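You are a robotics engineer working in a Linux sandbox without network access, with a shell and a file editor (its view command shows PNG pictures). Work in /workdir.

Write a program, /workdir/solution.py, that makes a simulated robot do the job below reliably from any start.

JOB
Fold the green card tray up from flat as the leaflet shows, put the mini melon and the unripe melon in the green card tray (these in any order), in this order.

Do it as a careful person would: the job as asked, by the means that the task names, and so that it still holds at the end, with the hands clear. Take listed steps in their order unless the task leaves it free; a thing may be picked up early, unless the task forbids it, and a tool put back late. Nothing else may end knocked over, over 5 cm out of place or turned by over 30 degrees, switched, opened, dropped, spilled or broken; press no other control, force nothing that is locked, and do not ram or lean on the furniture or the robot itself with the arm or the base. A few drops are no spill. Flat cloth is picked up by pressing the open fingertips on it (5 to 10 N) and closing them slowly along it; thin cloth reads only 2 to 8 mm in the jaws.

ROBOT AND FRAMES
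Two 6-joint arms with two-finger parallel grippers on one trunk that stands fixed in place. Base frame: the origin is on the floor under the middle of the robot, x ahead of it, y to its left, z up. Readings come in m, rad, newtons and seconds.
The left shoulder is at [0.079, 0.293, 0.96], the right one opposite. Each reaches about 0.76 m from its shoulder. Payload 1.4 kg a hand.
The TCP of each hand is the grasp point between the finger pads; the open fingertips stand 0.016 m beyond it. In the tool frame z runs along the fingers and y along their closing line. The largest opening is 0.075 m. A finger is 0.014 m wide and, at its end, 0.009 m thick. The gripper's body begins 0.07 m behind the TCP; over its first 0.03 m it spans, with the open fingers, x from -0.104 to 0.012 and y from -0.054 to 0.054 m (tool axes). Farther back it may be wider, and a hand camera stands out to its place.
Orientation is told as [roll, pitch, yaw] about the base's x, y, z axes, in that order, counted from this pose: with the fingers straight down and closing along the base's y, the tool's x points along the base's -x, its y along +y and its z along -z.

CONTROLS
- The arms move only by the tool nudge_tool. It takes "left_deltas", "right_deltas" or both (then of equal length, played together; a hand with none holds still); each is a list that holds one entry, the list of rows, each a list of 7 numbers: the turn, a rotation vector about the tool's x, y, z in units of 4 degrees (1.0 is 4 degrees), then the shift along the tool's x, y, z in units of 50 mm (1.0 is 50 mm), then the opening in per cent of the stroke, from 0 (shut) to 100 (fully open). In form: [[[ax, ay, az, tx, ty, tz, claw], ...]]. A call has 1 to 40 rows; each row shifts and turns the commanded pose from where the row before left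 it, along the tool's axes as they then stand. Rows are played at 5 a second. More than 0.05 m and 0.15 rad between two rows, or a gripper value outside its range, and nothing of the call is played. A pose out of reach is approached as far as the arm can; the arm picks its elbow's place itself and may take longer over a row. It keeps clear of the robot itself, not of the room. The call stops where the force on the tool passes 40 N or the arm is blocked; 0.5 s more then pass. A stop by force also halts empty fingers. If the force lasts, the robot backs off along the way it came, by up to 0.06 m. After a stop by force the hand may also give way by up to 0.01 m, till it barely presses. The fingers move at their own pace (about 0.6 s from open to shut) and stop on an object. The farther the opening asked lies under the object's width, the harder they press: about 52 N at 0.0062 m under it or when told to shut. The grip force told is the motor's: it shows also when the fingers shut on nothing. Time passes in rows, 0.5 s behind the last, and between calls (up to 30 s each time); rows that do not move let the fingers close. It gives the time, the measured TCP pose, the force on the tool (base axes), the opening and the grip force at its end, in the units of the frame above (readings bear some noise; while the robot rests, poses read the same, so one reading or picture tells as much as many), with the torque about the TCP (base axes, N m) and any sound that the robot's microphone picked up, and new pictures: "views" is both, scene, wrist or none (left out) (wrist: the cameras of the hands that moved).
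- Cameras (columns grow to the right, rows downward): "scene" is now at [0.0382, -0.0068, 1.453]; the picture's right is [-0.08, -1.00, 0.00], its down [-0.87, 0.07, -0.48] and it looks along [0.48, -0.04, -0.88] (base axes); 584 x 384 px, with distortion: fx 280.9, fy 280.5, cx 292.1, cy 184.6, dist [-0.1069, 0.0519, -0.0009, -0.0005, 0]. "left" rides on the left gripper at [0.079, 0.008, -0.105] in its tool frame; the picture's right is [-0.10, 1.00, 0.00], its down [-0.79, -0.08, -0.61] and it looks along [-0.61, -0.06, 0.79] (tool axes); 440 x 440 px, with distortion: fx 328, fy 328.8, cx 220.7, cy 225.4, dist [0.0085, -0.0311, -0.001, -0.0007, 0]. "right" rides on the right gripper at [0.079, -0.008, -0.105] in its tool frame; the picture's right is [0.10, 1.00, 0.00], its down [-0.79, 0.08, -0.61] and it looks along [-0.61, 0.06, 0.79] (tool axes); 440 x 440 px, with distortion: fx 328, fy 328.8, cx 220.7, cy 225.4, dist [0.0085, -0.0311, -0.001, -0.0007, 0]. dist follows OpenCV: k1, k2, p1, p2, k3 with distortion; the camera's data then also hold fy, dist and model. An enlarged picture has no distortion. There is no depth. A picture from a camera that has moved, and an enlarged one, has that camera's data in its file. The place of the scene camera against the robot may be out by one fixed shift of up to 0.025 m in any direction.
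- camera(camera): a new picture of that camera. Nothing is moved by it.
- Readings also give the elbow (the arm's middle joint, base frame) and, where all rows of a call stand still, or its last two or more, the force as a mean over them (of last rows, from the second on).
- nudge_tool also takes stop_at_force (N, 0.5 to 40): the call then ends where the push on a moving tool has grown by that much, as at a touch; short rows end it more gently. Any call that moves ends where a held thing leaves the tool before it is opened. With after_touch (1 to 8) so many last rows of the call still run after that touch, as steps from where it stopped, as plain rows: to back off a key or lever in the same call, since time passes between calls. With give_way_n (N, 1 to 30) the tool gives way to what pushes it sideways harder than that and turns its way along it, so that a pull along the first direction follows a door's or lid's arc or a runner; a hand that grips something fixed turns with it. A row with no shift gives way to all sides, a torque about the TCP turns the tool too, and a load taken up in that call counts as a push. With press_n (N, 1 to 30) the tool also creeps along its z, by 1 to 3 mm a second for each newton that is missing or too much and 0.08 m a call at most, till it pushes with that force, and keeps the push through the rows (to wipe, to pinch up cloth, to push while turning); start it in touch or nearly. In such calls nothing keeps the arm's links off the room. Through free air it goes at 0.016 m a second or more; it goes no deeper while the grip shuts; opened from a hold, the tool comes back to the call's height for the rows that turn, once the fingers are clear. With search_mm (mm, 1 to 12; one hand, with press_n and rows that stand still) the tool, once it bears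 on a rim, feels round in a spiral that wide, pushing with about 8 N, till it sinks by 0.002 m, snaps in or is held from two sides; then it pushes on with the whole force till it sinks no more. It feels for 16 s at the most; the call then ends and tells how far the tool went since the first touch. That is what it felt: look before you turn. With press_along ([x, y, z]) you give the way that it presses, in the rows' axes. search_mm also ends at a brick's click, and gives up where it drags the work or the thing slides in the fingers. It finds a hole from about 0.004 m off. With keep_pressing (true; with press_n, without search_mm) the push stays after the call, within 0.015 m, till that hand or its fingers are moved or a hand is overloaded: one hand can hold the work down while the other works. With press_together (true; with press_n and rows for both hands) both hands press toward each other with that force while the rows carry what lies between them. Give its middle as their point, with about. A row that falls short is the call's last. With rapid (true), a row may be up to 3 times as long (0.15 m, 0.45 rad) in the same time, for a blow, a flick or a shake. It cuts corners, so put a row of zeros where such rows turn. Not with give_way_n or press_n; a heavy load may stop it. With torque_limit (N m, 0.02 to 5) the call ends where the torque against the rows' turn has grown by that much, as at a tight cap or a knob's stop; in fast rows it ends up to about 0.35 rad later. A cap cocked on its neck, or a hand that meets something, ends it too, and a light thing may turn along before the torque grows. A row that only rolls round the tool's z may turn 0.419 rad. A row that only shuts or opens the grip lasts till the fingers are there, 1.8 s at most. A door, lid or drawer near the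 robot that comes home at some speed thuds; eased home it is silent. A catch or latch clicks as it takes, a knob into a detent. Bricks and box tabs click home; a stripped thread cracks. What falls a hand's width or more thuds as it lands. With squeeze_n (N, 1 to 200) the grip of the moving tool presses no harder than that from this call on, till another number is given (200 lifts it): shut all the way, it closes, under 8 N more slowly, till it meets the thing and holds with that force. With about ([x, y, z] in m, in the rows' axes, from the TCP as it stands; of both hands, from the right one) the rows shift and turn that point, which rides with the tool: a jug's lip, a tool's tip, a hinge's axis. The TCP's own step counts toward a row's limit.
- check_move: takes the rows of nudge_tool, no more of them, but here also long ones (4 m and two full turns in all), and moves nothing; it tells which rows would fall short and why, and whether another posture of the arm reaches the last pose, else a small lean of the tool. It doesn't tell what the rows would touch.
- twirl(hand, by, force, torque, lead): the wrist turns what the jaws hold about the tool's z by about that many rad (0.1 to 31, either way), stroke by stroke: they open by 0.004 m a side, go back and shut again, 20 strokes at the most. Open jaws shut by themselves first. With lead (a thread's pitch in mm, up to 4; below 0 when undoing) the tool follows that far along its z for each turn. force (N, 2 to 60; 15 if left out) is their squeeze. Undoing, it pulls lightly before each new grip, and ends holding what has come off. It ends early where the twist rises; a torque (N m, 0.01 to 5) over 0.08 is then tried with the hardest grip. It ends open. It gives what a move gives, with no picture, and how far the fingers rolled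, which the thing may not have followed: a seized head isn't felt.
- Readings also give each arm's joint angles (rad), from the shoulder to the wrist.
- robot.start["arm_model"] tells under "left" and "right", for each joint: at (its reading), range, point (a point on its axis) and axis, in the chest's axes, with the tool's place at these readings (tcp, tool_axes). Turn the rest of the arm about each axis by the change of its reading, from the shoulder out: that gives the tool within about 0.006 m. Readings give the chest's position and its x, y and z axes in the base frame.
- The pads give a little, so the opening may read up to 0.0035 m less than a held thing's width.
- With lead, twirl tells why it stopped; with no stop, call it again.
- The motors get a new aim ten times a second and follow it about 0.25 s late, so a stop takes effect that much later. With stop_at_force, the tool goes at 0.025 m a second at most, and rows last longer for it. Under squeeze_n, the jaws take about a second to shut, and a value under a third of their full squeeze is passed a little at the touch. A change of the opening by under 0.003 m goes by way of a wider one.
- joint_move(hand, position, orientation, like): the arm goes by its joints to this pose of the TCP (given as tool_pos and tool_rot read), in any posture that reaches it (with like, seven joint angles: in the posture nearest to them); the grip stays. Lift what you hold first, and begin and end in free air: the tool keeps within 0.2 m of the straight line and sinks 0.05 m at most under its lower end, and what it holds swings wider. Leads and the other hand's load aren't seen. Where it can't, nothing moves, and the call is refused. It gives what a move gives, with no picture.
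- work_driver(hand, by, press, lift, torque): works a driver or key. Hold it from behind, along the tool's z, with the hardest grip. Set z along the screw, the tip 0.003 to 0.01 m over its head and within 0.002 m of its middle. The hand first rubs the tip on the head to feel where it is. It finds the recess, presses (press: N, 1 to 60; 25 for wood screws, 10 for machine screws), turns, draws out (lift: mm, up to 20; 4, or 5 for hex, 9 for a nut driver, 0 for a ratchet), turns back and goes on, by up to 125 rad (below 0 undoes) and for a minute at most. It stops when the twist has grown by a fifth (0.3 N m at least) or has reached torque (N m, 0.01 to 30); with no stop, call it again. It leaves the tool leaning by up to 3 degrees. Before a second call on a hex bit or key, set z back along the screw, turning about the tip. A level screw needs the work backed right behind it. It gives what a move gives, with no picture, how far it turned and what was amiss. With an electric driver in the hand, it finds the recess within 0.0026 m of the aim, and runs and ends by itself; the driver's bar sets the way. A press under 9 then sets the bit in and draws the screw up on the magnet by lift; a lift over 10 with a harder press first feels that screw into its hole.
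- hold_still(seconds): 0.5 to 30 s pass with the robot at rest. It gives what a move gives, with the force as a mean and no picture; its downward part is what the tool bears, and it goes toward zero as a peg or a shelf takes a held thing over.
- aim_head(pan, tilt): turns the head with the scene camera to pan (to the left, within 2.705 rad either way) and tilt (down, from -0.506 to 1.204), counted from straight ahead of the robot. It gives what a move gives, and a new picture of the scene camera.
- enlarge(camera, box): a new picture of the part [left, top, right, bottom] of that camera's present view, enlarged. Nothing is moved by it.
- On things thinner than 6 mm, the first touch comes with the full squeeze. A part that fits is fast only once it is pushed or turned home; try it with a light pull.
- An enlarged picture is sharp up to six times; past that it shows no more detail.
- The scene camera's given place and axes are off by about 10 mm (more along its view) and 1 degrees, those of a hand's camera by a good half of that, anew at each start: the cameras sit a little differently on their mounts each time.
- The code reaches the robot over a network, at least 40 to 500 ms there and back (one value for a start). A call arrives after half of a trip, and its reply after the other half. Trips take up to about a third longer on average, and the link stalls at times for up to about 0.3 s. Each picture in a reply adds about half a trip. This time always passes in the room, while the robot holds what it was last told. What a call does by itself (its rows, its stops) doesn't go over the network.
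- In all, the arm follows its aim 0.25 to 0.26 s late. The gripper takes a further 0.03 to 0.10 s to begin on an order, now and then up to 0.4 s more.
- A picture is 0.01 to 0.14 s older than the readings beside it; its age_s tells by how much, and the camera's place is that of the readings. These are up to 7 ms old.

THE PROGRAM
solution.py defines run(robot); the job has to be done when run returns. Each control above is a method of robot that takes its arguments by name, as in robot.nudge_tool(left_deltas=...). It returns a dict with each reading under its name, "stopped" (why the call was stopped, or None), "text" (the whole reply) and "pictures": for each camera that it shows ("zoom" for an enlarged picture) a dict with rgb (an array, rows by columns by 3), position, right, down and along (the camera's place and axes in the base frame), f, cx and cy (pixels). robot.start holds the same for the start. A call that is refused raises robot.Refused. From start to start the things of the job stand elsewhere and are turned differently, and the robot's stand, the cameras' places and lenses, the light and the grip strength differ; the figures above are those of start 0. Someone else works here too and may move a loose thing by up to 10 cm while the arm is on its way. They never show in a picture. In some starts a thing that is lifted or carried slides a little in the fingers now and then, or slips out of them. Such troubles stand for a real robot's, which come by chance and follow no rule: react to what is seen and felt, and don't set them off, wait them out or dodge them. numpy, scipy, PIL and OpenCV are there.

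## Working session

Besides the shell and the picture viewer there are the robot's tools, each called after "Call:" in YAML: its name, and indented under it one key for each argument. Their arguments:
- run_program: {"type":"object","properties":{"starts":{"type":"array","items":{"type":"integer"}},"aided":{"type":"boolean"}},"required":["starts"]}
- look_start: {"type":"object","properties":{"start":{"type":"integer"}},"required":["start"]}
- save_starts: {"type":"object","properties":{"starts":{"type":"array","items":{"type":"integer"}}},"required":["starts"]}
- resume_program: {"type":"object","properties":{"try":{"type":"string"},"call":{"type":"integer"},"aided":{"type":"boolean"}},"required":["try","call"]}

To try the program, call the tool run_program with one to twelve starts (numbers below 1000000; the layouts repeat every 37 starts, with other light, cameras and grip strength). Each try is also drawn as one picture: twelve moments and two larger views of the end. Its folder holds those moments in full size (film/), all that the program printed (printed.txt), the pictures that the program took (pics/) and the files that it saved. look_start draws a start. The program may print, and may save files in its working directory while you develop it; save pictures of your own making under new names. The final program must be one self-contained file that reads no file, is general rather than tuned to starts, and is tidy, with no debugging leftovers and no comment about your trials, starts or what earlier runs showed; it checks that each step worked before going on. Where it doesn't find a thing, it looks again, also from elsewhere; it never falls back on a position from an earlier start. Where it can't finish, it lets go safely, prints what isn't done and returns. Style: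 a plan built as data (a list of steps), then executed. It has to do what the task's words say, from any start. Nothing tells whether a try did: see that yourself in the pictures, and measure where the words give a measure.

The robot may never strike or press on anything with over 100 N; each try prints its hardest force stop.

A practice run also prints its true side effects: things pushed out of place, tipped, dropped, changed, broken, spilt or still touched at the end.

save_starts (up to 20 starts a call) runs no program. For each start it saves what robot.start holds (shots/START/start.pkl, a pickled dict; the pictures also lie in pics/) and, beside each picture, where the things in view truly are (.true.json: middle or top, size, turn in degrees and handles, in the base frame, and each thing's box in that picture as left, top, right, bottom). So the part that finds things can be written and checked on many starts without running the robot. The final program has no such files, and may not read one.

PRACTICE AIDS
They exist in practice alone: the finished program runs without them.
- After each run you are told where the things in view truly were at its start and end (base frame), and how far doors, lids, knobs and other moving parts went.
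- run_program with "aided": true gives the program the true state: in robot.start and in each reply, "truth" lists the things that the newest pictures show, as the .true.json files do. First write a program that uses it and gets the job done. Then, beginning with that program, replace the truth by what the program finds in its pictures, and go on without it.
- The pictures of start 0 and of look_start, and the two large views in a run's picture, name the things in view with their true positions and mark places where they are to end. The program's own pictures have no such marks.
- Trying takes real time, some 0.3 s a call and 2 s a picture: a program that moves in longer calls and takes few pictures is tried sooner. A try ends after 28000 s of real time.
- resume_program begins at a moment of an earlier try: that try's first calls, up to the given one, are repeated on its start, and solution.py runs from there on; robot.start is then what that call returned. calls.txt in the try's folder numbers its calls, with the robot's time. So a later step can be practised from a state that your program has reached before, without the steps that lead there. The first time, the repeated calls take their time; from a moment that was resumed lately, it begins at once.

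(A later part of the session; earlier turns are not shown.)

```bash
cd /workdir; cat src/e_see.py
```

```text
# ------------------------------------------------------------------ seeing

GREEN, WARM = 0.11, 0.2  # log colour ratios, against grey, from which a pixel is card or else table and cut edge
MELON_HEIGHT = TABLE + 0.03
CUT_EDGES = {"wall": (1,), "ear": (0, 1, 2, 3), "outer": (0, 2), "strip": (0, 2), "inner": (0, 1, 2)}
CREASE_RANGES = {"wall": (0, 110), "ear": (-36, 120), "outer": (0, 96), "inner": (-6, 182)}


def colour_ratios(rgb):
    """Per pixel, in logarithms: green over red, red over blue, and brightness."""
    red, green, blue = np.moveaxis(np.log(cv2.GaussianBlur(rgb.astype(np.float32), (0, 0), 0.8) + 6), -1, 0)
    return np.dstack([green - red, red - blue, green])


def colour_cast(picture):
    """The ratios of grey in a camera: the robot, which is in every picture, is the least warm of what is not green."""
    ratios = colour_ratios(picture["rgb"]).reshape(-1, 3)
    ratios = ratios[ratios[:, 0] < 0]
    return np.median(ratios[ratios[:, 1] < np.percentile(ratios[:, 1], 25)], 0) * np.float32([1, 1, 0])


@dataclass
class View:
    """A picture without distortion and its camera, which may be off by a shift and a turn about the pivot."""
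    ratios: np.ndarray
    f: float
    centre: np.ndarray
    position: np.ndarray
    R: np.ndarray
    pivot: np.ndarray
    doubt: np.ndarray

    @classmethod
    def of(cls, picture, cast, doubt):
        rgb, f, centre = picture["rgb"], picture["f"], np.array([picture["cx"], picture["cy"]])
        lens = np.array([[f, 0, centre[0]], [0, picture.get("fy", f), centre[1]], [0, 0, 1]])
        plain = np.array([[f, 0, centre[0]], [0, f, centre[1]], [0, 0, 1]])
        ratios = cv2.undistort(colour_ratios(rgb) - cast, lens, np.array(picture.get("dist", np.zeros(5)), float), None, plain)
        position, R = np.array(picture["position"]), np.column_stack([picture[way] for way in ("right", "down", "along")])
        return cls(ratios, f, centre, position, Rotation.from_matrix(R).as_matrix(), position, np.repeat(doubt, 3))

    def moved(self, error):
        spin, pivot = turn(error[3:]), self.pivot + error[:3]
        return replace(self, position=pivot + spin @ (self.position - self.pivot), R=spin @ self.R, pivot=pivot)

    def project(self, points):
        """Pixels of points, and the pixels that a metre spans there."""
        local = (points - self.position) @ self.R
        scale = self.f / np.maximum(local[..., 2], 1e-3)
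        return self.centre + local[..., :2] * each(scale), scale

    def rays(self, pixels):
        return np.concatenate([(pixels - self.centre) / self.f, np.ones_like(pixels[..., :1])], -1) @ self.R.T

    def at_height(self, pixels, height):
        rays = self.rays(pixels)
        return self.position + rays * each((height - self.position[2]) / rays[..., 2])

    def sample(self, pixels, image=None):
        """Values at a table of pixels; zero, which is grey, outside the picture."""
        return cv2.remap(self.ratios if image is None else image, np.clip(pixels, -9, 9999).astype(np.float32), None, cv2.INTER_LINEAR)

    def covered(self, balls):
        """The part of the picture that these balls fill."""
        mask, ahead = np.zeros(self.ratios.shape[:2], np.uint8), (balls[:, :3] - self.position) @ self.R[:, 2] > balls[:, 3] + 0.02
        for pixel, scale, radius in zip(*self.project(balls[ahead, :3]), balls[ahead, 3]):
            cv2.circle(mask, pixel.astype(int).tolist(), int(radius * scale) + 2, 1, -1)
        return mask > 0

    def card_map(self):
        """1 where the picture shows green card, -1 where it shows the table, 0 where something else hides them."""
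        greenness, warmth = self.ratios[..., 0], self.ratios[..., 1]
        return np.float32((greenness > 2 * GREEN) & (warmth < WARM)) - ((greenness < 0) & (warmth > WARM))


class Card:
    """The panels as prisms, each in its own axes, and points along the rims of their faces."""
    names = list(Tray(0, 0, 0).panels())

    def __init__(self):
        planes, cut, rims = [], [], []
        for index, (name, (*_, outline)) in enumerate(Tray(0, 0, 0).panels().items()):
            sides = list(zip(outline, np.roll(outline, -1, 0)))
            normals = [unit(np.array([b[1] - a[1], a[0] - b[0], 0])) for a, b in sides]
            planes.append([[*n, n[:2] @ a] for n, (a, _) in zip(normals, sides)] + [[0, 0, s, CARD / 2] for s in (1, -1, 1)][:7 - len(sides)])
            cut.append([k in CUT_EDGES.get(name[0], ()) for k in range(7)])
            for (a, b), s in product(sides, SIDES):
                count = int(np.ceil(length(b - a) / 0.006))
                rims += [[index, *a + (b - a) * (k + 0.5) / count, s * CARD / 2, *unit(b - a), 0] for k in range(count)]
        self.planes, self.cut, rims = np.array(planes), np.array(cut), np.array(rims)
        self.panel, self.point, self.tangent = rims[:, 0].astype(int), rims[:, 1:4], rims[:, 4:]

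    @staticmethod
    def frames(tray):
        hinge, rising, along = (np.array(column) for column in list(zip(*tray.panels().values()))[:3])
        return hinge, np.stack([rising, along, np.cross(rising, along)], -1)

    def place(self, frames, chosen):
        hinge, R = (values[self.panel[chosen]] for values in frames)
        return hinge + (R @ each(self.point[chosen]))[..., 0], (R @ each(self.tangent[chosen]))[..., 0]

    def cast(self, frames, origin, rays):
        """For each ray the panel that it meets first (else -1), and whether it meets green there."""
        hinge, R = frames
        normals = self.planes[..., :3] @ np.swapaxes(R, 1, 2)
        slope = (rays @ normals.reshape(-1, 3).T).reshape(len(rays), -1, 7) + 1e-12
        reach = (self.planes[..., 3] + dot(normals, (hinge - origin)[:, None])) / slope
        entering = np.where(slope < 0, reach, 0)
        enter, leave = entering.max(-1), np.where(slope > 0, reach, np.inf).min(-1)
        first, ray = np.where(enter < leave, enter, np.inf).argmin(1), np.arange(len(rays))
        met = (enter < leave)[ray, first]
        return np.where(met, first, -1), met & ~self.cut[first, entering[ray, first].argmax(-1)]

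    def borders(self, tray, view, panels=None):
        """The rim points at which the view should show green give way to table or cut edge: (index, pixel, normal, scale)."""
        frames = self.frames(tray)
        chosen = np.flatnonzero(np.isin(self.panel, [self.names.index(name) for name in panels or self.names]))
        points, tangents = self.place(frames, chosen)
        pixels, scale = view.project(points)
        along = view.project(points + tangents * 0.001)[0] - pixels
        normals = unit(along[:, ::-1] * [1, -1] + 1e-9)
        shown = (pixels > 3).all(1) & (pixels < np.array(view.ratios.shape[1::-1]) - 3).all(1) & (length(along) > 0.0003 * scale)
        chosen, pixels, normals, scale = (values[shown] for values in (chosen, pixels, normals, scale))
        if not len(chosen):
            return chosen, pixels, normals, scale
        probe, own = normals * each(np.maximum(0.0014 * scale, 2.0)), self.panel[chosen]
        (behind, green_behind), (ahead, green_ahead) = (self.cast(frames, view.position, view.rays(pixels + s * probe)) for s in SIDES)
        facing = dot(frames[1][own, :, 2], view.position - frames[0][own]) * self.point[chosen, 2] > 0
        border = (green_behind != green_ahead) & ((behind == own) | (ahead == own)) & (facing | (np.where(green_behind, behind, ahead) != own))
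        return tuple(values[border] for values in (chosen, pixels, normals * each(np.where(green_behind, 1, -1)), scale))


MODEL = Card()


def border_offsets(view, pixels, normals, scale, reach):
    """How far out from each point the picture's nearest such border lies (else infinite), and whether the spot is hidden."""
    if not len(pixels):
        return np.zeros(0), np.zeros(0, bool)
    count = int(reach * np.median(scale)) + 5
    offsets = np.arange(-count, count + 1)
    greenness, warmth, _ = np.moveaxis(view.sample(pixels[:, None] + each(offsets) * normals[:, None]), -1, 0)
    card, brown = (greenness > 1.5 * GREEN) & (warmth < 1.5 * WARM), (greenness < GREEN) & (warmth > WARM)
    before, after = greenness[:, 3:-4] - GREEN, greenness[:, 4:-3] - GREEN
    found = (before > 0) & (after <= 0) & (card[:, :-7] | card[:, 2:-5]) & (brown[:, 7:] | brown[:, 5:-2])
    where = np.where(found, offsets[3:-4] + before / np.maximum(before - after, 1e-6), np.inf) / each(scale)
    hidden = ~(card | brown)[:, [count - 4, count + 4]].all(1)
    return where[np.arange(len(where)), np.abs(where).argmin(1)], hidden


def agreement(tray, views, panels=None, tolerance=0.002):
    """The length of border, in points, that the views bear out, and that they should."""
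    borne, due = 0.0, 0.0
    for view in views:
        offsets, hidden = border_offsets(view, *MODEL.borders(tray, view, panels)[1:], 3 * tolerance)
        fits = np.exp(-0.5 * (offsets / tolerance) ** 2)
        borne, due = borne + fits.sum(), due + np.maximum(fits, ~hidden).sum()
    return borne, due


def merit(tray, views, panels=None, tolerance=0.002):
    borne, due = agreement(tray, views, panels, tolerance)
    return borne - 0.4 * due


def refine(tray, doubt, views, errors, reaches):
    """Fits the tray's place and creases and the cameras' errors to the borders; doubt tells how far each may be off."""
    prior = np.concatenate([tray.numbers(), np.zeros(6 * len(views))])
    doubt = np.concatenate([doubt, *(view.doubt for view in views)])
    x, size = np.concatenate([tray.numbers(), *errors]), len(tray.numbers())

    def state(x):
        return Tray.of(x[:size]), [view.moved(error) for view, error in zip(views, x[size:].reshape(-1, 6))]

    def misfits(x, matches):
        tray, views = state(x)
        frames = MODEL.frames(tray)
        return np.concatenate([dot(view.project(MODEL.place(frames, chosen)[0])[0] - target, normals)
                               for view, (chosen, target, normals) in zip(views, matches)])

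    for reach in reaches:
        now, matches = state(x), []
        for view in now[1]:
            chosen, pixels, normals, scale = MODEL.borders(now[0], view)
            offsets, _ = border_offsets(view, pixels, normals, scale, reach)
            chosen, pixels, normals, scale, offsets = (v[np.isfinite(offsets)] for v in (chosen, pixels, normals, scale, offsets))
            matches.append((chosen, pixels + normals * each(offsets * scale), normals / each(scale)))
        misfit = misfits(x, matches)
        slopes = np.column_stack([(misfits(x + 1e-5 * way, matches) - misfit) / 1e-5 for way in np.eye(len(x))])
        step = np.zeros(len(x))
        for _ in range(4):
            weight = 1 / (1 + ((misfit + slopes @ step) / (reach / 4)) ** 2) ** 2 / max(reach / 2, 0.0015) ** 2
            knowledge = slopes.T @ (slopes * each(weight)) + np.diag(doubt ** -2.0)
            step = np.linalg.solve(knowledge, (prior - x) / doubt ** 2 - slopes.T @ (weight * misfit))
        x = x + step
    return Tray.of(x[:size]), x[size:].reshape(-1, 6), np.sqrt(np.diag(np.linalg.inv(knowledge)))


FINGER_POINT = np.array([0.006, 0.001, 0.015])  # the point of a finger as its camera sees it, from the middle of its pad's plane


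def mount_error(view, pose):
    """How far a hand's camera sits from its given place, in tool axes, told by the open fingertips; None if they don't show."""
    greenness, warmth, brightness = np.moveaxis(view.ratios, -1, 0)
    tips = pose.p + np.array([(FINGER_POINT + [0, pose.opening / 2, 0]) * [1, s, 1] for s in SIDES]) @ pose.R.T
    seen = []
    for column, row in view.project(tips)[0].round().astype(int):
        window = np.s_[row - 35:row + 60, column - 35:column + 35]
        grey = (greenness[window] < 1.5 * GREEN) & (warmth[window] < WARM)
        if not grey[-20:].any() or grey[:10].mean() > 0.2:
            return None
        dark = grey & (brightness[window] < np.percentile(brightness[window][-20:][grey[-20:]], 75) + 0.45)
        _, labels = cv2.connectedComponents(cv2.morphologyEx(np.uint8(dark), cv2.MORPH_OPEN, np.ones((3, 3))))
        finger = labels == np.bincount(labels[-1], labels[-1] > 0).argmax()
        top = finger.any(1).argmax()
        if top == 0 or top > 70 or not 7 < finger[top + 12].sum() < 21 or finger[top + 2].sum() > 11:
            return None
        seen.append([column - 35 + np.nonzero(finger[top:top + 3])[1].mean(), row - 35 + top - 0.5])
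    rays = unit(view.rays(np.array(seen)))
    across = np.eye(3) - rays[:, :, None] * rays[:, None, :]
    position = np.linalg.solve(across.sum(0), (across @ each(tips)).sum(0))[:, 0]
    return (position - view.position) @ pose.R


def best_placing(points, weights, maps, guess, spread):
    """Where on the table (x, y, yaw) a set of weighted points gathers most from the (view, map) pairs, and how much."""
    best, step = np.array(guess, float), np.array([0.02, 0.02, 0.12])
    for counts in (np.ceil(spread / step), (3, 3, 3), (3, 3, 3)):
        xs, ys, yaws = (middle + size * np.arange(-count, count + 1) for middle, size, count in zip(best, step, counts))
        shifts = np.array([(x, y, TABLE) for x, y in product(xs, ys)])
        scores = np.array([sum(view.sample(view.project(shifts[:, None] + points @ turn(UP * yaw).T)[0], image) @ weights
                               for view, image in maps) for yaw in yaws])
        yaw, shift = np.unravel_index(scores.argmax(), scores.shape)
        best, step = np.array([*shifts[shift, :2], yaws[yaw]]), step / 3
    return best, scores.max()


def locate_tray(tray, views, spread):
    """The tray's rough place, from its green against the table all round it."""
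    frames = Card.frames(Tray(0, 0, 0, tray.angles))
    grid = np.array([(u, v, TABLE) for u in np.arange(-0.3, 0.31, 0.02) for v in np.arange(-0.18, 0.19, 0.02)])
    covered = MODEL.cast(frames, UP * 100, grid - UP * 100)[0] >= 0
    far = length(grid[:, None] - grid[covered]).min(1)
    points, weights = grid[far < 0.045] - UP * TABLE, np.where(covered, 1.0, -0.6)[far < 0.045]
    place, _ = best_placing(points, weights, [(view, view.card_map()) for view in views], (tray.x, tray.y, tray.yaw), spread)
    return Tray(*place, tray.angles)


def find_leaflet(views, robot):
    """The leaflet: paper and green drawings, with neither just beside or below them."""
    grid = np.array(list(product(np.arange(-0.255, 0.26, 0.03), np.arange(-0.045, 0.33, 0.03))))
    inside = (np.abs(grid[:, 0]) < 0.21) & (grid[:, 1] > 0)
    points = np.column_stack([np.where(grid[:, 1] > 0, 0.588, 1) * grid[:, 1], grid[:, 0], 0.809 * np.maximum(grid[:, 1], 0)])
    maps = []
    for view in views:
        greenness, warmth, brightness = np.moveaxis(view.ratios, -1, 0)
        table = (greenness < 0) & (warmth > 1.5 * WARM)
        paper = (warmth < WARM / 2) & (brightness > np.median(brightness[table]) - 0.1)
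        drawn = cv2.dilate(np.uint8((greenness > GREEN) & (cv2.blur(np.float32(paper), (31, 31)) > 0.15)), np.ones((5, 5))) > 0
        maps.append((view, np.float32(np.where(drawn, 1.5, 0.5 * paper * ~view.covered(robot) - table))))
    (x, y, yaw), score = best_placing(points, np.where(inside, 1.0, -1.0), maps, (0.55, 0.1, 0), (0.35, 0.55, 1.6))
    return Leaflet(np.array([x, y, TABLE]), heading(yaw)), score


def find_melons(view, robot):
    """The melons that a view shows, by name, each with the share of its outline that is seen."""
    greenness, warmth, _ = np.moveaxis(view.ratios, -1, 0)
    fruit = cv2.morphologyEx(np.float32(greenness + warmth > 0.75), cv2.MORPH_OPEN, np.ones((3, 3)))
    size = 2 * int(0.15 * np.sqrt(fruit.sum())) + 1
    green = cv2.blur((greenness + 0.08) * fruit, (size, size)) > 0
    blind = np.pad(view.covered(robot)[6:-6, 6:-6], 6, constant_values=True)
    found = {}
    for name, kind in (("mini melon", ~green), ("unripe melon", green)):
        outlines, _ = cv2.findContours(np.uint8(kind & (fruit > 0)), cv2.RETR_EXTERNAL, cv2.CHAIN_APPROX_NONE)
        hidden = blind | (cv2.dilate(fruit * ~kind, np.ones((5, 5))) > 0)
        for outline in sorted(outlines, key=cv2.contourArea)[-3:]:
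            rim = outline[:, 0]
            centre = view.at_height(rim.mean(0), MELON_HEIGHT)
            scale = view.project(centre)[1]
            if 0.3 < cv2.contourArea(outline) / (np.pi * MELON_LONG * MELON_WIDE * scale ** 2) < 2 and 0.1 < centre[0] < 1:
                rim = rim[~hidden[rim[:, 1], rim[:, 0]]]
                if len(rim) > 12:
                    found[name] = fit_melon(view, rim, centre, scale)
    return found


def fit_melon(view, rim, centre, scale):
    """The lying ellipsoid whose outline runs through the rim's pixels."""
    rays, radii = view.rays(rim.astype(float)), np.array([MELON_LONG, MELON_WIDE, MELON_WIDE]) - 0.5 / scale

    def misfits(x):
        squash = turn(UP * x[3]) / radii
        return MELON_WIDE * (length(np.cross((x[:3] - view.position) @ squash, unit(rays @ squash))) - 1)

    best = min((least_squares(lambda x: np.append(misfits(x) * np.sqrt(60 / len(rim)), 0.3 * (x[2] - MELON_HEIGHT)),
                              [*centre, yaw], loss="soft_l1", f_scale=0.001, x_scale=[0.01, 0.01, 0.01, 0.5]) for yaw in (0, 1, 2)),
               key=lambda fit: fit.cost)
    return Melon(best.x[:3], best.x[3]), (np.abs(misfits(best.x)) < 0.002 + 0.5 / scale).sum() / (6 * MELON_WIDE * scale)
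```

```bash
cd /workdir; cat src/f_steps.py; cat dev.py; cat vlib.py; cat mock.py; cat mk.sh tr.sh
```

```text
# ------------------------------------------------------------------ doing the job

HOLD_FORCE, DRAG_FORCE, CREASE_SECONDS = 28, 6, 8
PARKED = np.array([-0.45, -0.05, 1.45, 1.4, np.pi / 2, 0.0])


class Job:
    def __init__(self, robot):
        self.rig = Rig(robot)
        self.tray, self.obstacles, self.holder = None, [], None

    # ---- getting about

    def room_at(self, arm, q, opening):
        balls = arm_balls(arm, q, opening)
        return min(room_in_scene(balls, self.obstacles).min(), gap_between(balls, self.rig.balls(OTHER[arm])) - 0.022)

    def travel(self, arm, goal):
        """Brings a hand through free air to a pose, by the first of several ways that keeps clear of everything."""
        rig = self.rig
        rig.resettle(arm)
        start, best, most = rig.told[arm], None, -np.inf
        opening = max(start.opening, goal.opening)
        first, last = rig.joints(arm), joints_for(arm, goal)
        enough = min(0.015, self.room_at(arm, first, opening) - 0.002, self.room_at(arm, last, opening) - 0.002)
        for share, height in product((0, 0.5, 1), (0.0, 0.1, 0.16, 0.23, 0.3)):
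            out, back = raised(arm, first, TABLE + height), raised(arm, last, TABLE + height)
            middle = (out[-1] + back[-1]) / 2
            across = [out[-1], *([middle + share * (PARKED - middle)] if share else []), back[-1]]
            way = joint_way([*out[:-1], *across, *back[-2::-1]])
            room = min(self.room_at(arm, way, opening),
                       self.tray.room_for(arm_balls(arm, joint_way(across), opening)).min() - 0.01)
            if room > most:
                best, most = way, room
            if room >= enough:
                break
        if most < min(enough, 0.002):
            raise StepFailed(f"the {arm} arm has no clear way")
        openings = np.linspace(start.opening, goal.opening, len(best))
        rig.move(arm, [chain(arm, q, opening)[0] for q, opening in zip(best[1:-1], openings[1:])] + [goal])
        if rig.astray(arm) and length(rig.pose(arm).p - goal.p) < 0.04:
            rig.resettle(arm)
            rig.move(arm, [goal])
        if length(rig.pose(arm).p - goal.p) > 0.015:
            raise StepFailed(f"the {arm} hand did not get where it was sent")

    def rise(self, arm, by):
        told = self.rig.told[arm]
        way = raised(arm, joints_for(arm, told), told.tip[2] + by)
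        self.rig.move(arm, [chain(arm, q, told.opening)[0] for q in way[1:]], step=0.02)

    def park(self, arm):
        self.travel(arm, chain(arm, PARKED)[0])

    def take_hold(self, holding, stroke):
        """Sees that one hand holds the tray down for a stroke; gives the other, and its posture."""
        rig = self.rig
        cost, arm, hold = plan_hold(holding, [stroke], self.obstacles)
        if self.holder:
            present, posture = self.posture(stroke)
            if present < cost + 0.6:
                return OTHER[self.holder], posture
        self.let_go()
        if arm is None:
            raise StepFailed("the arms cannot reach that part of the tray")
        holder, pose = OTHER[arm], hold.pose(0)
        if gap_between(rig.balls(arm), arm_balls(holder, joints_for(holder, pose), 0)) < 0.12:
            self.park(arm)
        self.travel(holder, pose.shifted(UP * 0.016))
        rig.move(holder, [pose.shifted(-UP * 0.002)], step=0.009)
        rig.bear_down(holder, HOLD_FORCE)
        self.holder = holder
        self.note("hold", holder)
        _, posture = self.posture(stroke)
        if posture is None:
            raise StepFailed(f"the {arm} arm finds no posture for its stroke")
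        return arm, posture

    def let_go(self):
        if self.holder:
            if gap_between(*map(self.rig.balls, ARMS)) < 0.07:
                self.park(OTHER[self.holder])
            arm, self.holder = self.holder, None
            self.rig.move(arm, [self.rig.told[arm].shifted(UP * 0.04)], step=0.015)

    # ---- strokes

    def posture(self, stroke):
        """The cost of the free arm's best posture for a stroke, and that posture."""
        postures = Postures(OTHER[self.holder], stroke, self.obstacles)
        cost, index = postures.best_beside(self.rig.pose(self.holder).tip, self.rig.balls(self.holder), ARM_GAP - 0.004)
        return cost, None if index is None else postures[index]

    def alone(self, strokes):
        """The arm and the posture that do one of these strokes best, with the other arm out of the way."""
        options = [(arm, postures) for arm in ARMS for stroke in strokes if (postures := Postures(arm, stroke, self.obstacles))]
        if not options:
            return None, None
        arm, postures = min(options, key=lambda option: option[1].cost[0])
        if gap_between(self.rig.balls(OTHER[arm]), postures.balls[0]) < 0.1:
            self.park(OTHER[arm])
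        return arm, postures[0]

    def drag(self, goal):
        """Slides the tray to a place, or as far toward it as one arm can."""
        rig, tray = self.rig, self.tray
        self.let_go()
        handles = [side for side in SIDES if tray.angles["wall", side] > np.radians(70)]
        for share in (1, 0.6, 0.3):
            near = tray.toward(goal, share)
            arm, posture = self.alone([wall_carry(tray, near, side) for side in handles] or [floor_drag(tray, near)])
            if arm:
                break
        else:
            raise StepFailed("no arm can slide the tray")
        poses = [way.pose(posture.R) for way in posture.path]
        if handles:
            self.travel(arm, poses[0])
            rig.move(arm, [poses[0].opened(0.0)] * 3, squeeze_n=15)
            rig.move(arm, [pose.opened(0.0) for pose in poses], step=0.015)
            self.note("carried", arm, True)
            rig.move(arm, [poses[-1]] * 2, squeeze_n=200)
        else:
            self.travel(arm, poses[0].shifted(UP * 0.016))
            rig.move(arm, [poses[0].shifted(-UP * 0.002)], step=0.009)
            rig.play(arm, [pose.shifted(-UP * 0.002) for pose in [poses[0]] * 4 + poses], step=0.012,
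                     press_n=DRAG_FORCE, press_along=numbers(-posture.R[2]))
            rig.unsure.add(arm)
        self.rise(arm, 0.04)

    def set_before(self, arm, posture, distance):
        """Sets the fingertips a little before the start of a stroke; gives how much higher the table is felt."""
        first = posture.path[0]
        start = posture.pose(0).shifted(-first.lead * distance)
        if first.point[2] > TABLE + 0.005:
            self.travel(arm, start)
            return np.zeros(3)
        self.travel(arm, start.shifted(UP * 0.014))
        start = start.shifted(UP * (TABLE - first.point[2]))
        height = self.rig.touch_down(arm, start)
        return UP * (-0.008 if height is None else height - start.p[2])

    def lift_edge(self, crease):
        rig, tray, (kind, side) = self.rig, self.tray, crease
        holding = (wall_hold if kind == "wall" else end_hold)(tray, side, [tray])
        arm, posture = self.take_hold(holding, edge_lift(tray, crease))
        shift = self.set_before(arm, posture, 0.014)
        first, start = posture.path[0], posture.pose(0).shifted(shift)
        self.note(f"touch {shift[2] * 1e3:.1f}", arm)
        rig.move(arm, [pushing(arm, start.shifted(-first.lead * before), first.lead * push - UP * down)
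                       for before, push, down in [(0.009, 1, 2), (0.004, 3, 2), (0, 5, 3), (0, 8, 3), (0, 10, 3), (0, 10, 1)]])
        beyond = first.lead @ (rig.pose(arm).tip - start.tip)
        self.note("at edge", arm)
        if beyond < 0.02:
            shift = shift + first.lead * max(beyond - 0.002, 0)
            rig.move(arm, [pushing(arm, way.pose(posture.R).shifted(shift), way.force) for way in posture.path])
            self.note("lifted", arm, True)
        here = Pose(rig.pose(arm).p, posture.R)
        rig.move(arm, [here.shifted(UP * 0.004), here.shifted(UP * 0.01 - first.lead * 0.045)], step=0.015)

    def push_through(self, arm, posture, seconds):
        """Runs a stroke and stays at its end, so that the crease takes a set."""
        shift = self.set_before(arm, posture, 0.014)
        first, start = posture.path[0], posture.pose(0).shifted(shift)
        self.rig.move(arm, [pushing(arm, start.shifted(first.lead * 0.014 * (t - 1)), first.force * t) for t in (0.33, 0.67)]
                      + [pushing(arm, way.pose(posture.R).shifted(shift), way.force) for way in posture.path])
        self.note("pushed", arm, True)
        if seconds:
            self.rig.wait(seconds)
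        return shift

    def fold_wall(self, side):
        stroke = wall_fold(self.tray, side)
        arm, posture = self.take_hold(wall_hold(self.tray, side, stroke.trays), stroke)
        last = posture.pose(-1).shifted(self.push_through(arm, posture, CREASE_SECONDS))
        out = self.tray.way(0, side)
        self.rig.move(arm, [last.shifted(UP * 0.015 + out * 0.012), last.shifted(UP * 0.035 + out * 0.035),
                            last.shifted(UP * 0.06 + out * 0.05)], step=0.015)

    def at_end(self, end, stroke):
        return self.take_hold(end_hold(self.tray, end, stroke.trays), stroke)

    def turn_ear(self, end, side):
        arm, posture = self.at_end(end, ear_turn(self.tray, end, side))
        self.push_through(arm, posture, CREASE_SECONDS)
        back = [way.pose(posture.R) for way in posture.path[::-2] if way.lead @ self.tray.way(0, side) > -0.3]
        self.rig.move(arm, back, step=0.02)
        self.rise(arm, 0.04)

    def nudge_wall(self, end, side):
        arm, posture = self.at_end(end, wall_nudge(self.tray, side))
        self.push_through(arm, posture, 0)
        clear = posture.pose(0).shifted(self.tray.way(0, side) * 0.014)
        self.rig.move(arm, [clear], step=0.012)
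        self.rise(arm, 0.04)

    def raise_flap(self, end):
        arm, posture = self.at_end(end, flap_raise(self.tray, end))
        last = posture.pose(-1).shifted(self.push_through(arm, posture, CREASE_SECONDS))
        out = self.tray.way(end, 0)
        self.rig.move(arm, [last.shifted(out * 0.04 + UP * 0.01), last.shifted(out * 0.06 + UP * 0.035)], step=0.015)

    def roll_flap(self, end):
        arm, posture = self.at_end(end, flap_roll(self.tray, end))
        self.push_through(arm, posture, 0)
        last = posture.pose(-1)
        for force in (8, 20):
            self.rig.move(arm, [last.opened(0.0)] * 2, squeeze_n=force)
            self.note("pinched", arm, True)
        self.rig.move(arm, [last.opened(0.035)] * 3 + [last.opened(0.035).shifted(UP * 0.09)], step=0.02, squeeze_n=200)

import pickle, time
np.set_printoptions(precision=3, suppress=True, linewidth=170)
_print = print
def print(*a):
    if __name__ == 'mock': return _print(*a)
    with open('trace.txt', 'a') as f: _print(*a, file=f)
def truth_of(reply): return {t['name'].replace('green card tray ', ''): t for t in reply.get('truth', [])}
def tray_from_truth(T, old=None):
    if 'green card tray' in T:
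        t = T['green card tray']; y = np.radians(t['yaw'])
        if old is not None: y = old.yaw + (y - old.yaw + np.pi/2) % np.pi - np.pi/2
        else: y = y if np.sin(y) < 0 else y - np.pi
        tray = Tray(t['centre'][0], t['centre'][1], y)
    else: tray = Tray(old.x, old.y, old.yaw)
    if old is not None: tray.angles = dict(old.angles)
    tops = {}
    for n, t in T.items():
        if 'pivot' not in t: continue
        u, v, _ = tray.local(np.array(t['pivot'])); e, s, a = int(np.sign(u)), int(np.sign(v)), np.radians(t['now'])
        if 'ear' in n: tray.angles['ear', e, s] = a
        elif 'outer' in n: tray.angles['outer', e] = a
        elif 'top' in n or 'inner' in n: tops.setdefault(e, []).append(a)
        else: tray.angles['wall', s] = a
        if 'top' in n: TOPS[e] = f'(t{t["now"]:.0f})'
    for e, a in tops.items(): tray.angles['inner', e] = 2*np.mean(a)
    return tray
def leaflet_from_truth(t):
    y = np.radians(t['yaw']); back = heading(y + np.pi/2); c = np.array([*t['centre'][:2], TABLE])
    if back @ c < 0: back = -back
    return Leaflet(c - back*0.0965, back)
def fmt(tray):
    A = {k: int(round(np.degrees(a))) for k, a in tray.angles.items()}
    return (f"({tray.x:.3f},{tray.y:.3f},{np.degrees(tray.yaw):.0f}) W{A['wall',-1]},{A['wall',1]} " +
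            ' '.join(f"[{e:+d} E{A['ear',e,-1]},{A['ear',e,1]} O{A['outer',e]} I{A['inner',e]}{TOPS.get(e,'')}]" for e in SIDES if any(abs(a) > 1 for k, a in A.items() if k[0] != 'wall' and k[1] == e)))
TOPS = {}
CALLS = [0]; LOG = []
_call = Rig.call
def call(self, control, **k):
    CALLS[0] += 1
    t0 = self.reply['clock']; r = _call(self, control, **k)
    rows = max([len(v[0]) for n, v in k.items() if n.endswith('_deltas')], default=0)
    if rows and not r['stopped'] and r['clock'] - t0 < rows*.2 + .45: print(f"   SHORT call {CALLS[0]} {r['clock']-t0:.1f}s for {rows} rows")
    LOG.append((control, k, {n: v for n, v in r.items() if n != 'pictures'}, {a: (p.p, p.R) for a, p in self.told.items()})); pickle.dump(LOG, open('log.pkl', 'wb'))
    for line in r['text'].split('\n'):
        if line and not line.startswith(('left', 'right', 'clock', 'chest', 'head pan', 'taken', 'stopped')): print('   HEARD', line[:150])
    if r['stopped'] and 'as was asked' not in r['stopped']: print('   STOP', r['stopped'][:120])
    return r
Rig.call = call
class TrueJob(Job):
    def look(self, tag='look'):
        r = self.rig.call('camera', camera='scene'); T = truth_of(r)
        self.tray = tray_from_truth(T, self.tray)
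        if 'leaflet' in T: self.obstacles = [leaflet_from_truth(T['leaflet'])]
        print(f"#{CALLS[0]} {r['clock']:.0f}s {tag}", fmt(self.tray))
    def note(self, tag, arm, pic=False):
        rig, tray = self.rig, self.tray
        f = np.array(rig.reply[arm + '_wrist_force']); p = rig.pose(arm)
        s = f"   {tag} {arm[0]} {(tray.local(p.tip)*1e3).round()} F{np.array([f@tray.way(1,0), f@tray.way(0,1), f[2]]).round()} w{p.opening*1e3:.0f}"
        if pic: s += ' ' + fmt(tray_from_truth(truth_of(rig.call('camera', camera=arm)), tray))
        print(s)
    def take_hold(self, holding, stroke):
        arm, p = Job.take_hold(self, holding, stroke); T = self.tray; R = p.R
        print(f"   posture {arm[0]} at {(T.local(p.path[0].point)*1e3).round()} z({R[:,2]@T.way(1,0):.2f},{R[:,2]@T.way(0,1):.2f}) x{np.degrees(np.arctan2(R[:,0]@T.way(0,1),R[:,0]@T.way(1,0))):.0f}")
        return arm, p
    def until(self, crease, least, action, *args, tries=3):
        for _ in range(tries):
            if self.tray.angles[crease] >= np.radians(least): return
            print('==', action.__name__, args); action(*args); self.look()
        if self.tray.angles[crease] < np.radians(least): raise StepFailed(str(crease))
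import sys, glob, json, pickle, time, types
src=''.join(open(f).read() for f in sorted(glob.glob('/workdir/src/*.py')))+open('/workdir/dev.py').read()
G={'__name__':'mock'}; sys.modules['mock']=types.ModuleType('mock'); exec(compile(src,'all.py','exec'),G); open('/workdir/all.py','w').write(src)
globals().update({k:v for k,v in G.items() if not k.startswith('__') and k!='print'})
def load(path):
    j=json.load(open(path[:-4]+'.json')); j['rgb']=cv2.imread(path)[...,::-1].copy(); return j
def things(n): return {t['name'].replace('green card tray ',''):t for c in('scene','left','right') for t in json.load(open(f'/workdir/shots/{n}/pics/000_{c}.true.json'))['things']}
def start(n): return pickle.load(open(f'/workdir/shots/{n}/start.pkl','rb'))
def picture_of(view):
    g=view.ratios[...,2]; r=g-view.ratios[...,0]; b=r-view.ratios[...,1]
    return np.clip(np.exp(np.dstack([b,g,r]))-6,0,255).astype('u1')
def overlay(view,tray,scale=1,text=''):
    im=cv2.resize(picture_of(view),None,fx=scale,fy=scale)
    ch,px,nr,sc=MODEL.borders(tray,view); off,hid=border_offsets(view,px,nr,sc,.006)
    for p,o,h in zip(px,off,hid):
        c=(0,255,255) if abs(o)<.0015 else (255,128,0) if h else (0,0,255)
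        cv2.circle(im,tuple((((p+.5)*scale-.5)*8).astype(int)),10,c,-1,cv2.LINE_AA,3)
    cv2.putText(im,text,(4,16),0,.5,(255,255,255),1); return im
def montage(ims,cols,out='/workdir/v/a.png'):
    H=max(i.shape[0] for i in ims); W=max(i.shape[1] for i in ims); ims=[np.pad(i,((0,H-i.shape[0]),(0,W-i.shape[1]),(0,0))) for i in ims]
    ims+=[ims[0]*0]*(-len(ims)%cols); cv2.imwrite(out,np.vstack([np.hstack(ims[i:i+cols]) for i in range(0,len(ims),cols)]))
def pose_of(r,arm): return Pose(np.array(r[arm+'_tool_pos']),Rotation.from_euler('xyz',r[arm+'_tool_rot']).as_matrix()@TOOL_DOWN,r[arm+'_gripper_width'])
def frames_of(run):
    """(call number, camera, picture, reply, true tray) for each picture of a run"""
    L=pickle.load(open(f'/workdir/runs/{run}/log.pkl','rb')); files=sorted(f for f in glob.glob(f'/workdir/runs/{run}/pics/*.png') if '/000_' not in f)
    calls=[(i+1,c,k,r) for i,(c,k,r,_) in enumerate(L) if c in('camera','enlarge')]; files=files[len(files)-len(calls):]; tray=None; out=[]
    for (i,c,k,r),f in zip(calls,files):
        tray=tray_from_truth(truth_of(r),tray); out.append((i,k['camera'],load(f),r,tray))
    return out
def balls_of(r): return np.vstack([arm_balls(a,np.delete(r[a+'_joint angles'],2),r[a+'_gripper_width']) for a in ARMS])
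def scene_view(n):
    st=start(n); T=things(n); true=tray_from_truth(T); pic=st['pictures']['scene']; v=View.of(pic,colour_cast(pic),(.02,.02))
    t=locate_tray(true,[v],(.06,.06,.1)); e=np.r_[true.x-t.x,true.y-t.y,0,0,0,0]
    _,e,_=refine(true,np.full(13,1e-5),[v],e[None],[.03,.02,.012,.008,.005,.003]); return v.moved(e[0])
"""Kinematic smoke test: python3 mock.py START.  Strokes are assumed to work."""
import sys, json, pickle, numpy as np
G = {'__name__': 'mock'}; import types; sys.modules['mock'] = types.ModuleType('mock'); exec(compile(open('/workdir/solution.py').read(), 'solution.py', 'exec'), G); globals().update({k: v for k, v in G.items() if not k.startswith('__') and k != 'print'})
N = int(sys.argv[1]) if len(sys.argv) > 1 else 21
class Refused(Exception): pass
class Robot:
    Refused = Refused
    def __init__(s):
        s.start = pickle.load(open(f'/workdir/shots/{N}/start.pkl', 'rb')); s.clock = 0; s.calls = 0
        s.things = list({t['name']: t for c in ('scene', 'left', 'right') for t in json.load(open(f'/workdir/shots/{N}/pics/000_{c}.true.json'))['things']}.values())
        s.P = {a: Pose(np.array(s.start[a+'_tool_pos']), Rotation.from_euler('xyz', s.start[a+'_tool_rot']).as_matrix() @ TOOL_DOWN, .075) for a in ARMS}
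    def reply(s, stopped=None, **k):
        s.calls += 1; r = dict(stopped=stopped, text='', clock=s.clock, **k)
        for a, P in s.P.items():
            P = P.shifted(UP * max(0, TABLE - P.tip[2]))
            q = joints_for(a, P)
            if joint_room(q) < -0.03: print('   MOCK out of range', a, q)
            r.update({a+'_tool_pos': list(P.p), a+'_tool_rot': list(Rotation.from_matrix(P.R @ TOOL_DOWN).as_euler('xyz')), a+'_gripper_width': P.opening,
                      a+'_joint angles': list(np.insert(q, 2, 0)), a+'_wrist_force': [0, 0, 0], a+'_finger_force': 0})
        return r
    def nudge_tool(s, stop_at_force=None, **k):
        s.clock += .7
        for a in ARMS:
            for row in k.get(a+'_deltas', [[]])[0]:
                row = np.array(row); P = s.P[a]; s.clock += .2
                assert len(k[a+'_deltas'][0]) <= 40 and length(row[3:6]) <= 1 and length(row[:3])*np.radians(4) <= .15 and np.isfinite(row).all(), row
                s.P[a] = P = Pose(P.p + P.R @ row[3:6]*.05, P.R @ turn(row[:3]*np.radians(4)), row[6]*.00075)
                if stop_at_force and P.tip[2] < TABLE + .002: return s.reply('as was asked')
        return s.reply()
    def joint_move(s, **k): s.clock += 1; return s.reply()
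    def hold_still(s, seconds): s.clock += seconds; return s.reply()
    def camera(s, camera): return s.reply(pictures={camera: s.start['pictures'][camera]}, truth=s.things if s.calls < 2 else [])
def after(name, f):
    old = getattr(Job, name)
    def new(self, *a):
        r = old(self, *a); self.tray = self.tray.folded({k: np.radians(v) for k, v in f(*a).items()}); return r
    setattr(Job, name, new)
after('lift_edge', lambda c: {c: 24} if c[0] == 'wall' else {c: 12, ('inner', c[1]): 10})
after('fold_wall', lambda s: {('wall', s): 85})
after('turn_ear', lambda e, s: {('ear', e, s): 87})
after('raise_flap', lambda e: {('outer', e): 50, ('inner', e): 20})
after('roll_flap', lambda e: {('outer', e): 90, ('inner', e): 180})
_drag = Job.drag
def drag(self, goal): _drag(self, goal); self.tray = self.tray.toward(goal, 1)
Job.drag = drag
R = Robot(); G['run'](R); print('mock clock', round(R.clock), 'calls', R.calls)
#!/bin/bash
cd /workdir; cat src/*.py "$@" > solution.py; python3 -m py_compile solution.py
#!/bin/bash
# tr.sh N [grep -v pattern]: short traces of the last N run folders
cd /workdir; date; for d in $(ls -d runs/* | tail -$1); do echo "--- $d"; grep -v "${2:-touch\|at edge}" $d/trace.txt | cut -c1-190 | sed 's/\[-1 E[^]]* O[01] I-\?[01](t-\?[01])\]//; s/ O0 I-\?[01](t-\?[01])//; s/\(w[0-9]*\) (0.[0-9,.-]*)/\1/; s/\. \+/ /g; s/\.\]/]/g'; done
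```

```bash
cd /workdir; cat e7.py; echo ------; cat e8.py; echo ------; cat e6.py; echo; ./tr.sh 4 | head -150
```

```text
VARIANTS = {248.1: 0, 417.1: 1, 307.2: 2, 333.9: 3}
def run(robot):
    global EAR_PINCH
    V = VARIANTS.get(round(robot.start['pictures']['scene']['f'], 1), 0); EAR_PINCH = V % 2 == 0
    j = TrueJob(robot); j.look()
    try:
        for s in (1, -1): j.until(('wall', s), 10, j.lift_edge, ('wall', s))
        for s in (-1, 1): j.until(('wall', s), 80, j.fold_wall, s)
        print('== drag'); j.drag(Tray(.39, .01, np.radians(-75))); j.look()
        for s in (-1, 1): j.until(('ear', 1, s), 76, j.turn_ear, 1, s, tries=2)
        for s in (-1, 1): print('== nudge', s); j.nudge_wall(1, s); j.look()
        j.until(('outer', 1), 4, j.lift_edge, ('outer', 1))
        j.until(('outer', 1), 30, j.raise_flap, 1)
        j.until(('inner', 1), 170, j.roll_flap, 1, tries=1)
    except StepFailed as e: print('FAILED', e)
    j.let_go()
------
def run(robot):
    j = TrueJob(robot); j.holder = 'left'
    j.tray = Tray(.404,.001,np.radians(-79)); j.look(); rig = j.rig; T = j.tray
    try:
        arm = 'right'; R = rig.pose(arm).R
        p = Pose(T.at(0.119, 0, 0.068) - R @ FINGERTIP, R, 0.0)
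        j.travel(arm, p.shifted(UP * 0.02))
        for f in (0, 6, 12, 18, 25):
            rig.move(arm, [pushing(arm, p, -UP * f)] * 2, step=0.006)
            j.note(f'press {f}', arm, True)
        j.rise(arm, 0.05); j.look()
    except StepFailed as e: print('FAILED', e)
------
FIRST,LAST=0,4
_run = run
def run(robot):
    global EAR_PINCH
    f = round(robot.start['pictures']['scene']['f'], 1)
    V = VARIANTS.get(f, 0); print('variant', V)
    EAR_PINCH = V % 2 == 0
    _run(robot)
VARIANTS = {248.1: 0, 417.1: 1, 307.2: 2, 333.9: 3}

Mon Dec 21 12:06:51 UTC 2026
--- runs/044_start95
#1 0s look (0.410,0.066,-60) W0,0 
== lift_edge (('wall', 1),)
   hold r [-43 -26 6] F[-3 -6 28] w0
   posture l at [-25 132 0] z(-0.00,0.10) x-180
   lifted l [-22 118 36] F[ 4 10 -2] w0 W0,38 
#16 31s look (0.410,0.066,-60) W0,14 
== lift_edge (('wall', -1),)
   hold l [-1 22 -0] F[ 1 2 27] w0
   posture r at [  -0 -132 0] z(-0.13,-0.10) x179
   lifted r [   2 -110 49] F[  1 -13 3] w0 W50,14 
#32 66s look (0.410,0.066,-60) W21,14 
== fold_wall (-1,)
   hold l [-46 22 2] F[-2 5 27] w0
   posture r at [  -0 -129 9] z(-0.37,0.07) x-178
   pushed r [ -2 -30 32] F[ 4 -2 17] w0 W144,14  [+1 E-20,0]
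#44 102s look (0.410,0.066,-60) W87,14  [+1 E-13,0]
== fold_wall (1,)
   hold r [ 81 -26 -1] F[ 8 -7 30] w0
   posture l at [  0 131 1] z(0.37,-0.07) x-146
   pushed l [-0 31 30] F[-1 3 18] w0 W87,142  [+1 E-13,-15]
#59 140s look (0.402,0.067,-56) W87,86  [+1 E-13,-11]
== drag
   carried l [  22 -105 43] F[4 1 4] w2 W90,86  [+1 E-13,-11]
#69 159s look (0.405,0.011,-76) W87,86  [+1 E-13,-11]
== turn_ear (1, -1)
   hold l [-43 -1 2] F[-1 -1 28] w0
   posture r at [168 -83 33] z(-0.17,0.17) x-178
   pushed r [ 83 -62 47] F[0 4 0] w0 W75,86  [+1 E168,-11]
#79 188s look (0.405,0.011,-76) W75,86  [+1 E100,-11]
== turn_ear (1, 1)
   hold l [-40 -2 6] F[-9 -4 29] w0
   posture r at [169 83 33] z(-0.17,0.00) x180
   pushed r [85 62 53] F[ 2 -7 2] w0 W75,73  [+1 E100,158]
#92 225s look (0.405,0.010,-76) W75,73  [+1 E100,94]
== nudge -1
   posture r at [100 -87 48] z(-0.37,-0.00) x180
   pushed r [101 -76 53] F[ 1 -7 2] w0 W92,73  [+1 E100,94]
#98 235s look (0.406,0.009,-76) W87,73  [+1 E100,94]
== nudge 1
   posture r at [100 89 48] z(0.00,0.17) x180
   pushed r [100 79 49] F[ 0 3 -1] w0 W87,92  [+1 E100,94]
#104 245s look (0.406,0.009,-76) W87,86  [+1 E100,94]
== lift_edge (('outer', 1),)
   posture r at [253 0 0] z(0.10,0.00) x-90
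   lifted r [229 0 78] F[ 3 -3 -1] w0 W87,86  [+1 E100,94 O25 I25(t13)]
   STOP stopped in row 3 (left hand): the force on the tool passed its limit at 40 N (the readings are from after the stop); the
FAILED the right hand was stopped: stopped in row 3 (left hand): the force on the tool passed its limit at 40 N (the readings are from after the stop); the commanded pose is now the measured
--- runs/045_start58
#1 293s look (0.405,0.002,-79) W87,86  [+1 E86,85 O36 I36(t35)]
   posture r at [198 0 84] z(0.00,0.00) x-90
   pushed r [116 -1 37] F[-0 -0 11] w14 W86,86  [+1 E90,90 O89 I167(t84)]
   pinched 30 r [116 -1 37] F[-1 4 12] w14 W86,86  [+1 E90,90 O89 I167(t83)]
   pinched 200 r [115 -2 37] F[ 1 -3 11] w14 W86,86  [+1 E90,90 O89 I168(t82)]
   STOP stopped in row 1 (left hand): the force on the tool passed its limit at 40 N (the readings are from after the stop); the
FAILED the right hand was stopped: stopped in row 1 (left hand): the force on the tool passed its limit at 40 N (the readings are from after the stop); the commanded pose is now the measured
--- runs/046_start58
#1 293s look (0.405,0.002,-79) W87,86  [+1 E86,85 O36 I36(t35)]
   posture r at [198 0 84] z(0.00,0.00) x-90
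   pushed r [116 -2 37] F[-0 1 11] w15 W86,86  [+1 E90,90 O89 I164(t90)]
   lower r [111 -1 24] F[-1 -0 2] w27 W86,86  [+1 E90,90 O89 I157(t93)]
   pinched r [121 -1 26] F[-4 4 1] w8 W86,86  [+1 E90,90 O90 I180(t70)]
   pulled r [123 -1 29] F[-2 1 -8] w8 W86,86  [+1 E90,90 O90 I180(t70)]
   lower r [117 2 14] F[ 2 -4 6] w28 W86,84  [+1 E90,90 O90 I178(t70)]
   pinched r [123 3 14] F[-4 0 5] w8 W86,84  [+1 E90,90 O90 I180(t69)]
   pulled r [124 3 16] F[-3 4 -7] w8 W86,84  [+1 E90,90 O90 I180(t70)]
taken
#20 319s look (0.408,-0.004,-80) W86,84  [+1 E90,85 O90 I179(t69)]
--- runs/047_start58
#1 320s look (0.407,-0.004,-80) W86,84  [+1 E90,90 O90 I179(t76)]
   press 0 r [119 -0 70] F[-0 0 1] w0 W86,84  [+1 E90,90 O90 I179(t76)]
   HEARD heard: click, click
   press 6 r [119 -0 66] F[-2 3 6] w0 W86,84  [+1 E90,90 O90 I179(t80)]
   press 12 r [119 -1 65] F[-1 4 15] w0 W86,84  [+1 E90,90 O90 I179(t80)]
   press 18 r [119 -2 62] F[-0 2 23] w0 W86,84  [+1 E90,90 O90 I179(t84)]
   press 25 r [119 -4 60] F[-0 5 29] w0 W86,85  [+1 E90,90 O90 I179(t87)]
#15 330s look (0.408,-0.004,-80) W86,85  [+1 E90,90 O90 I179(t87)]
```

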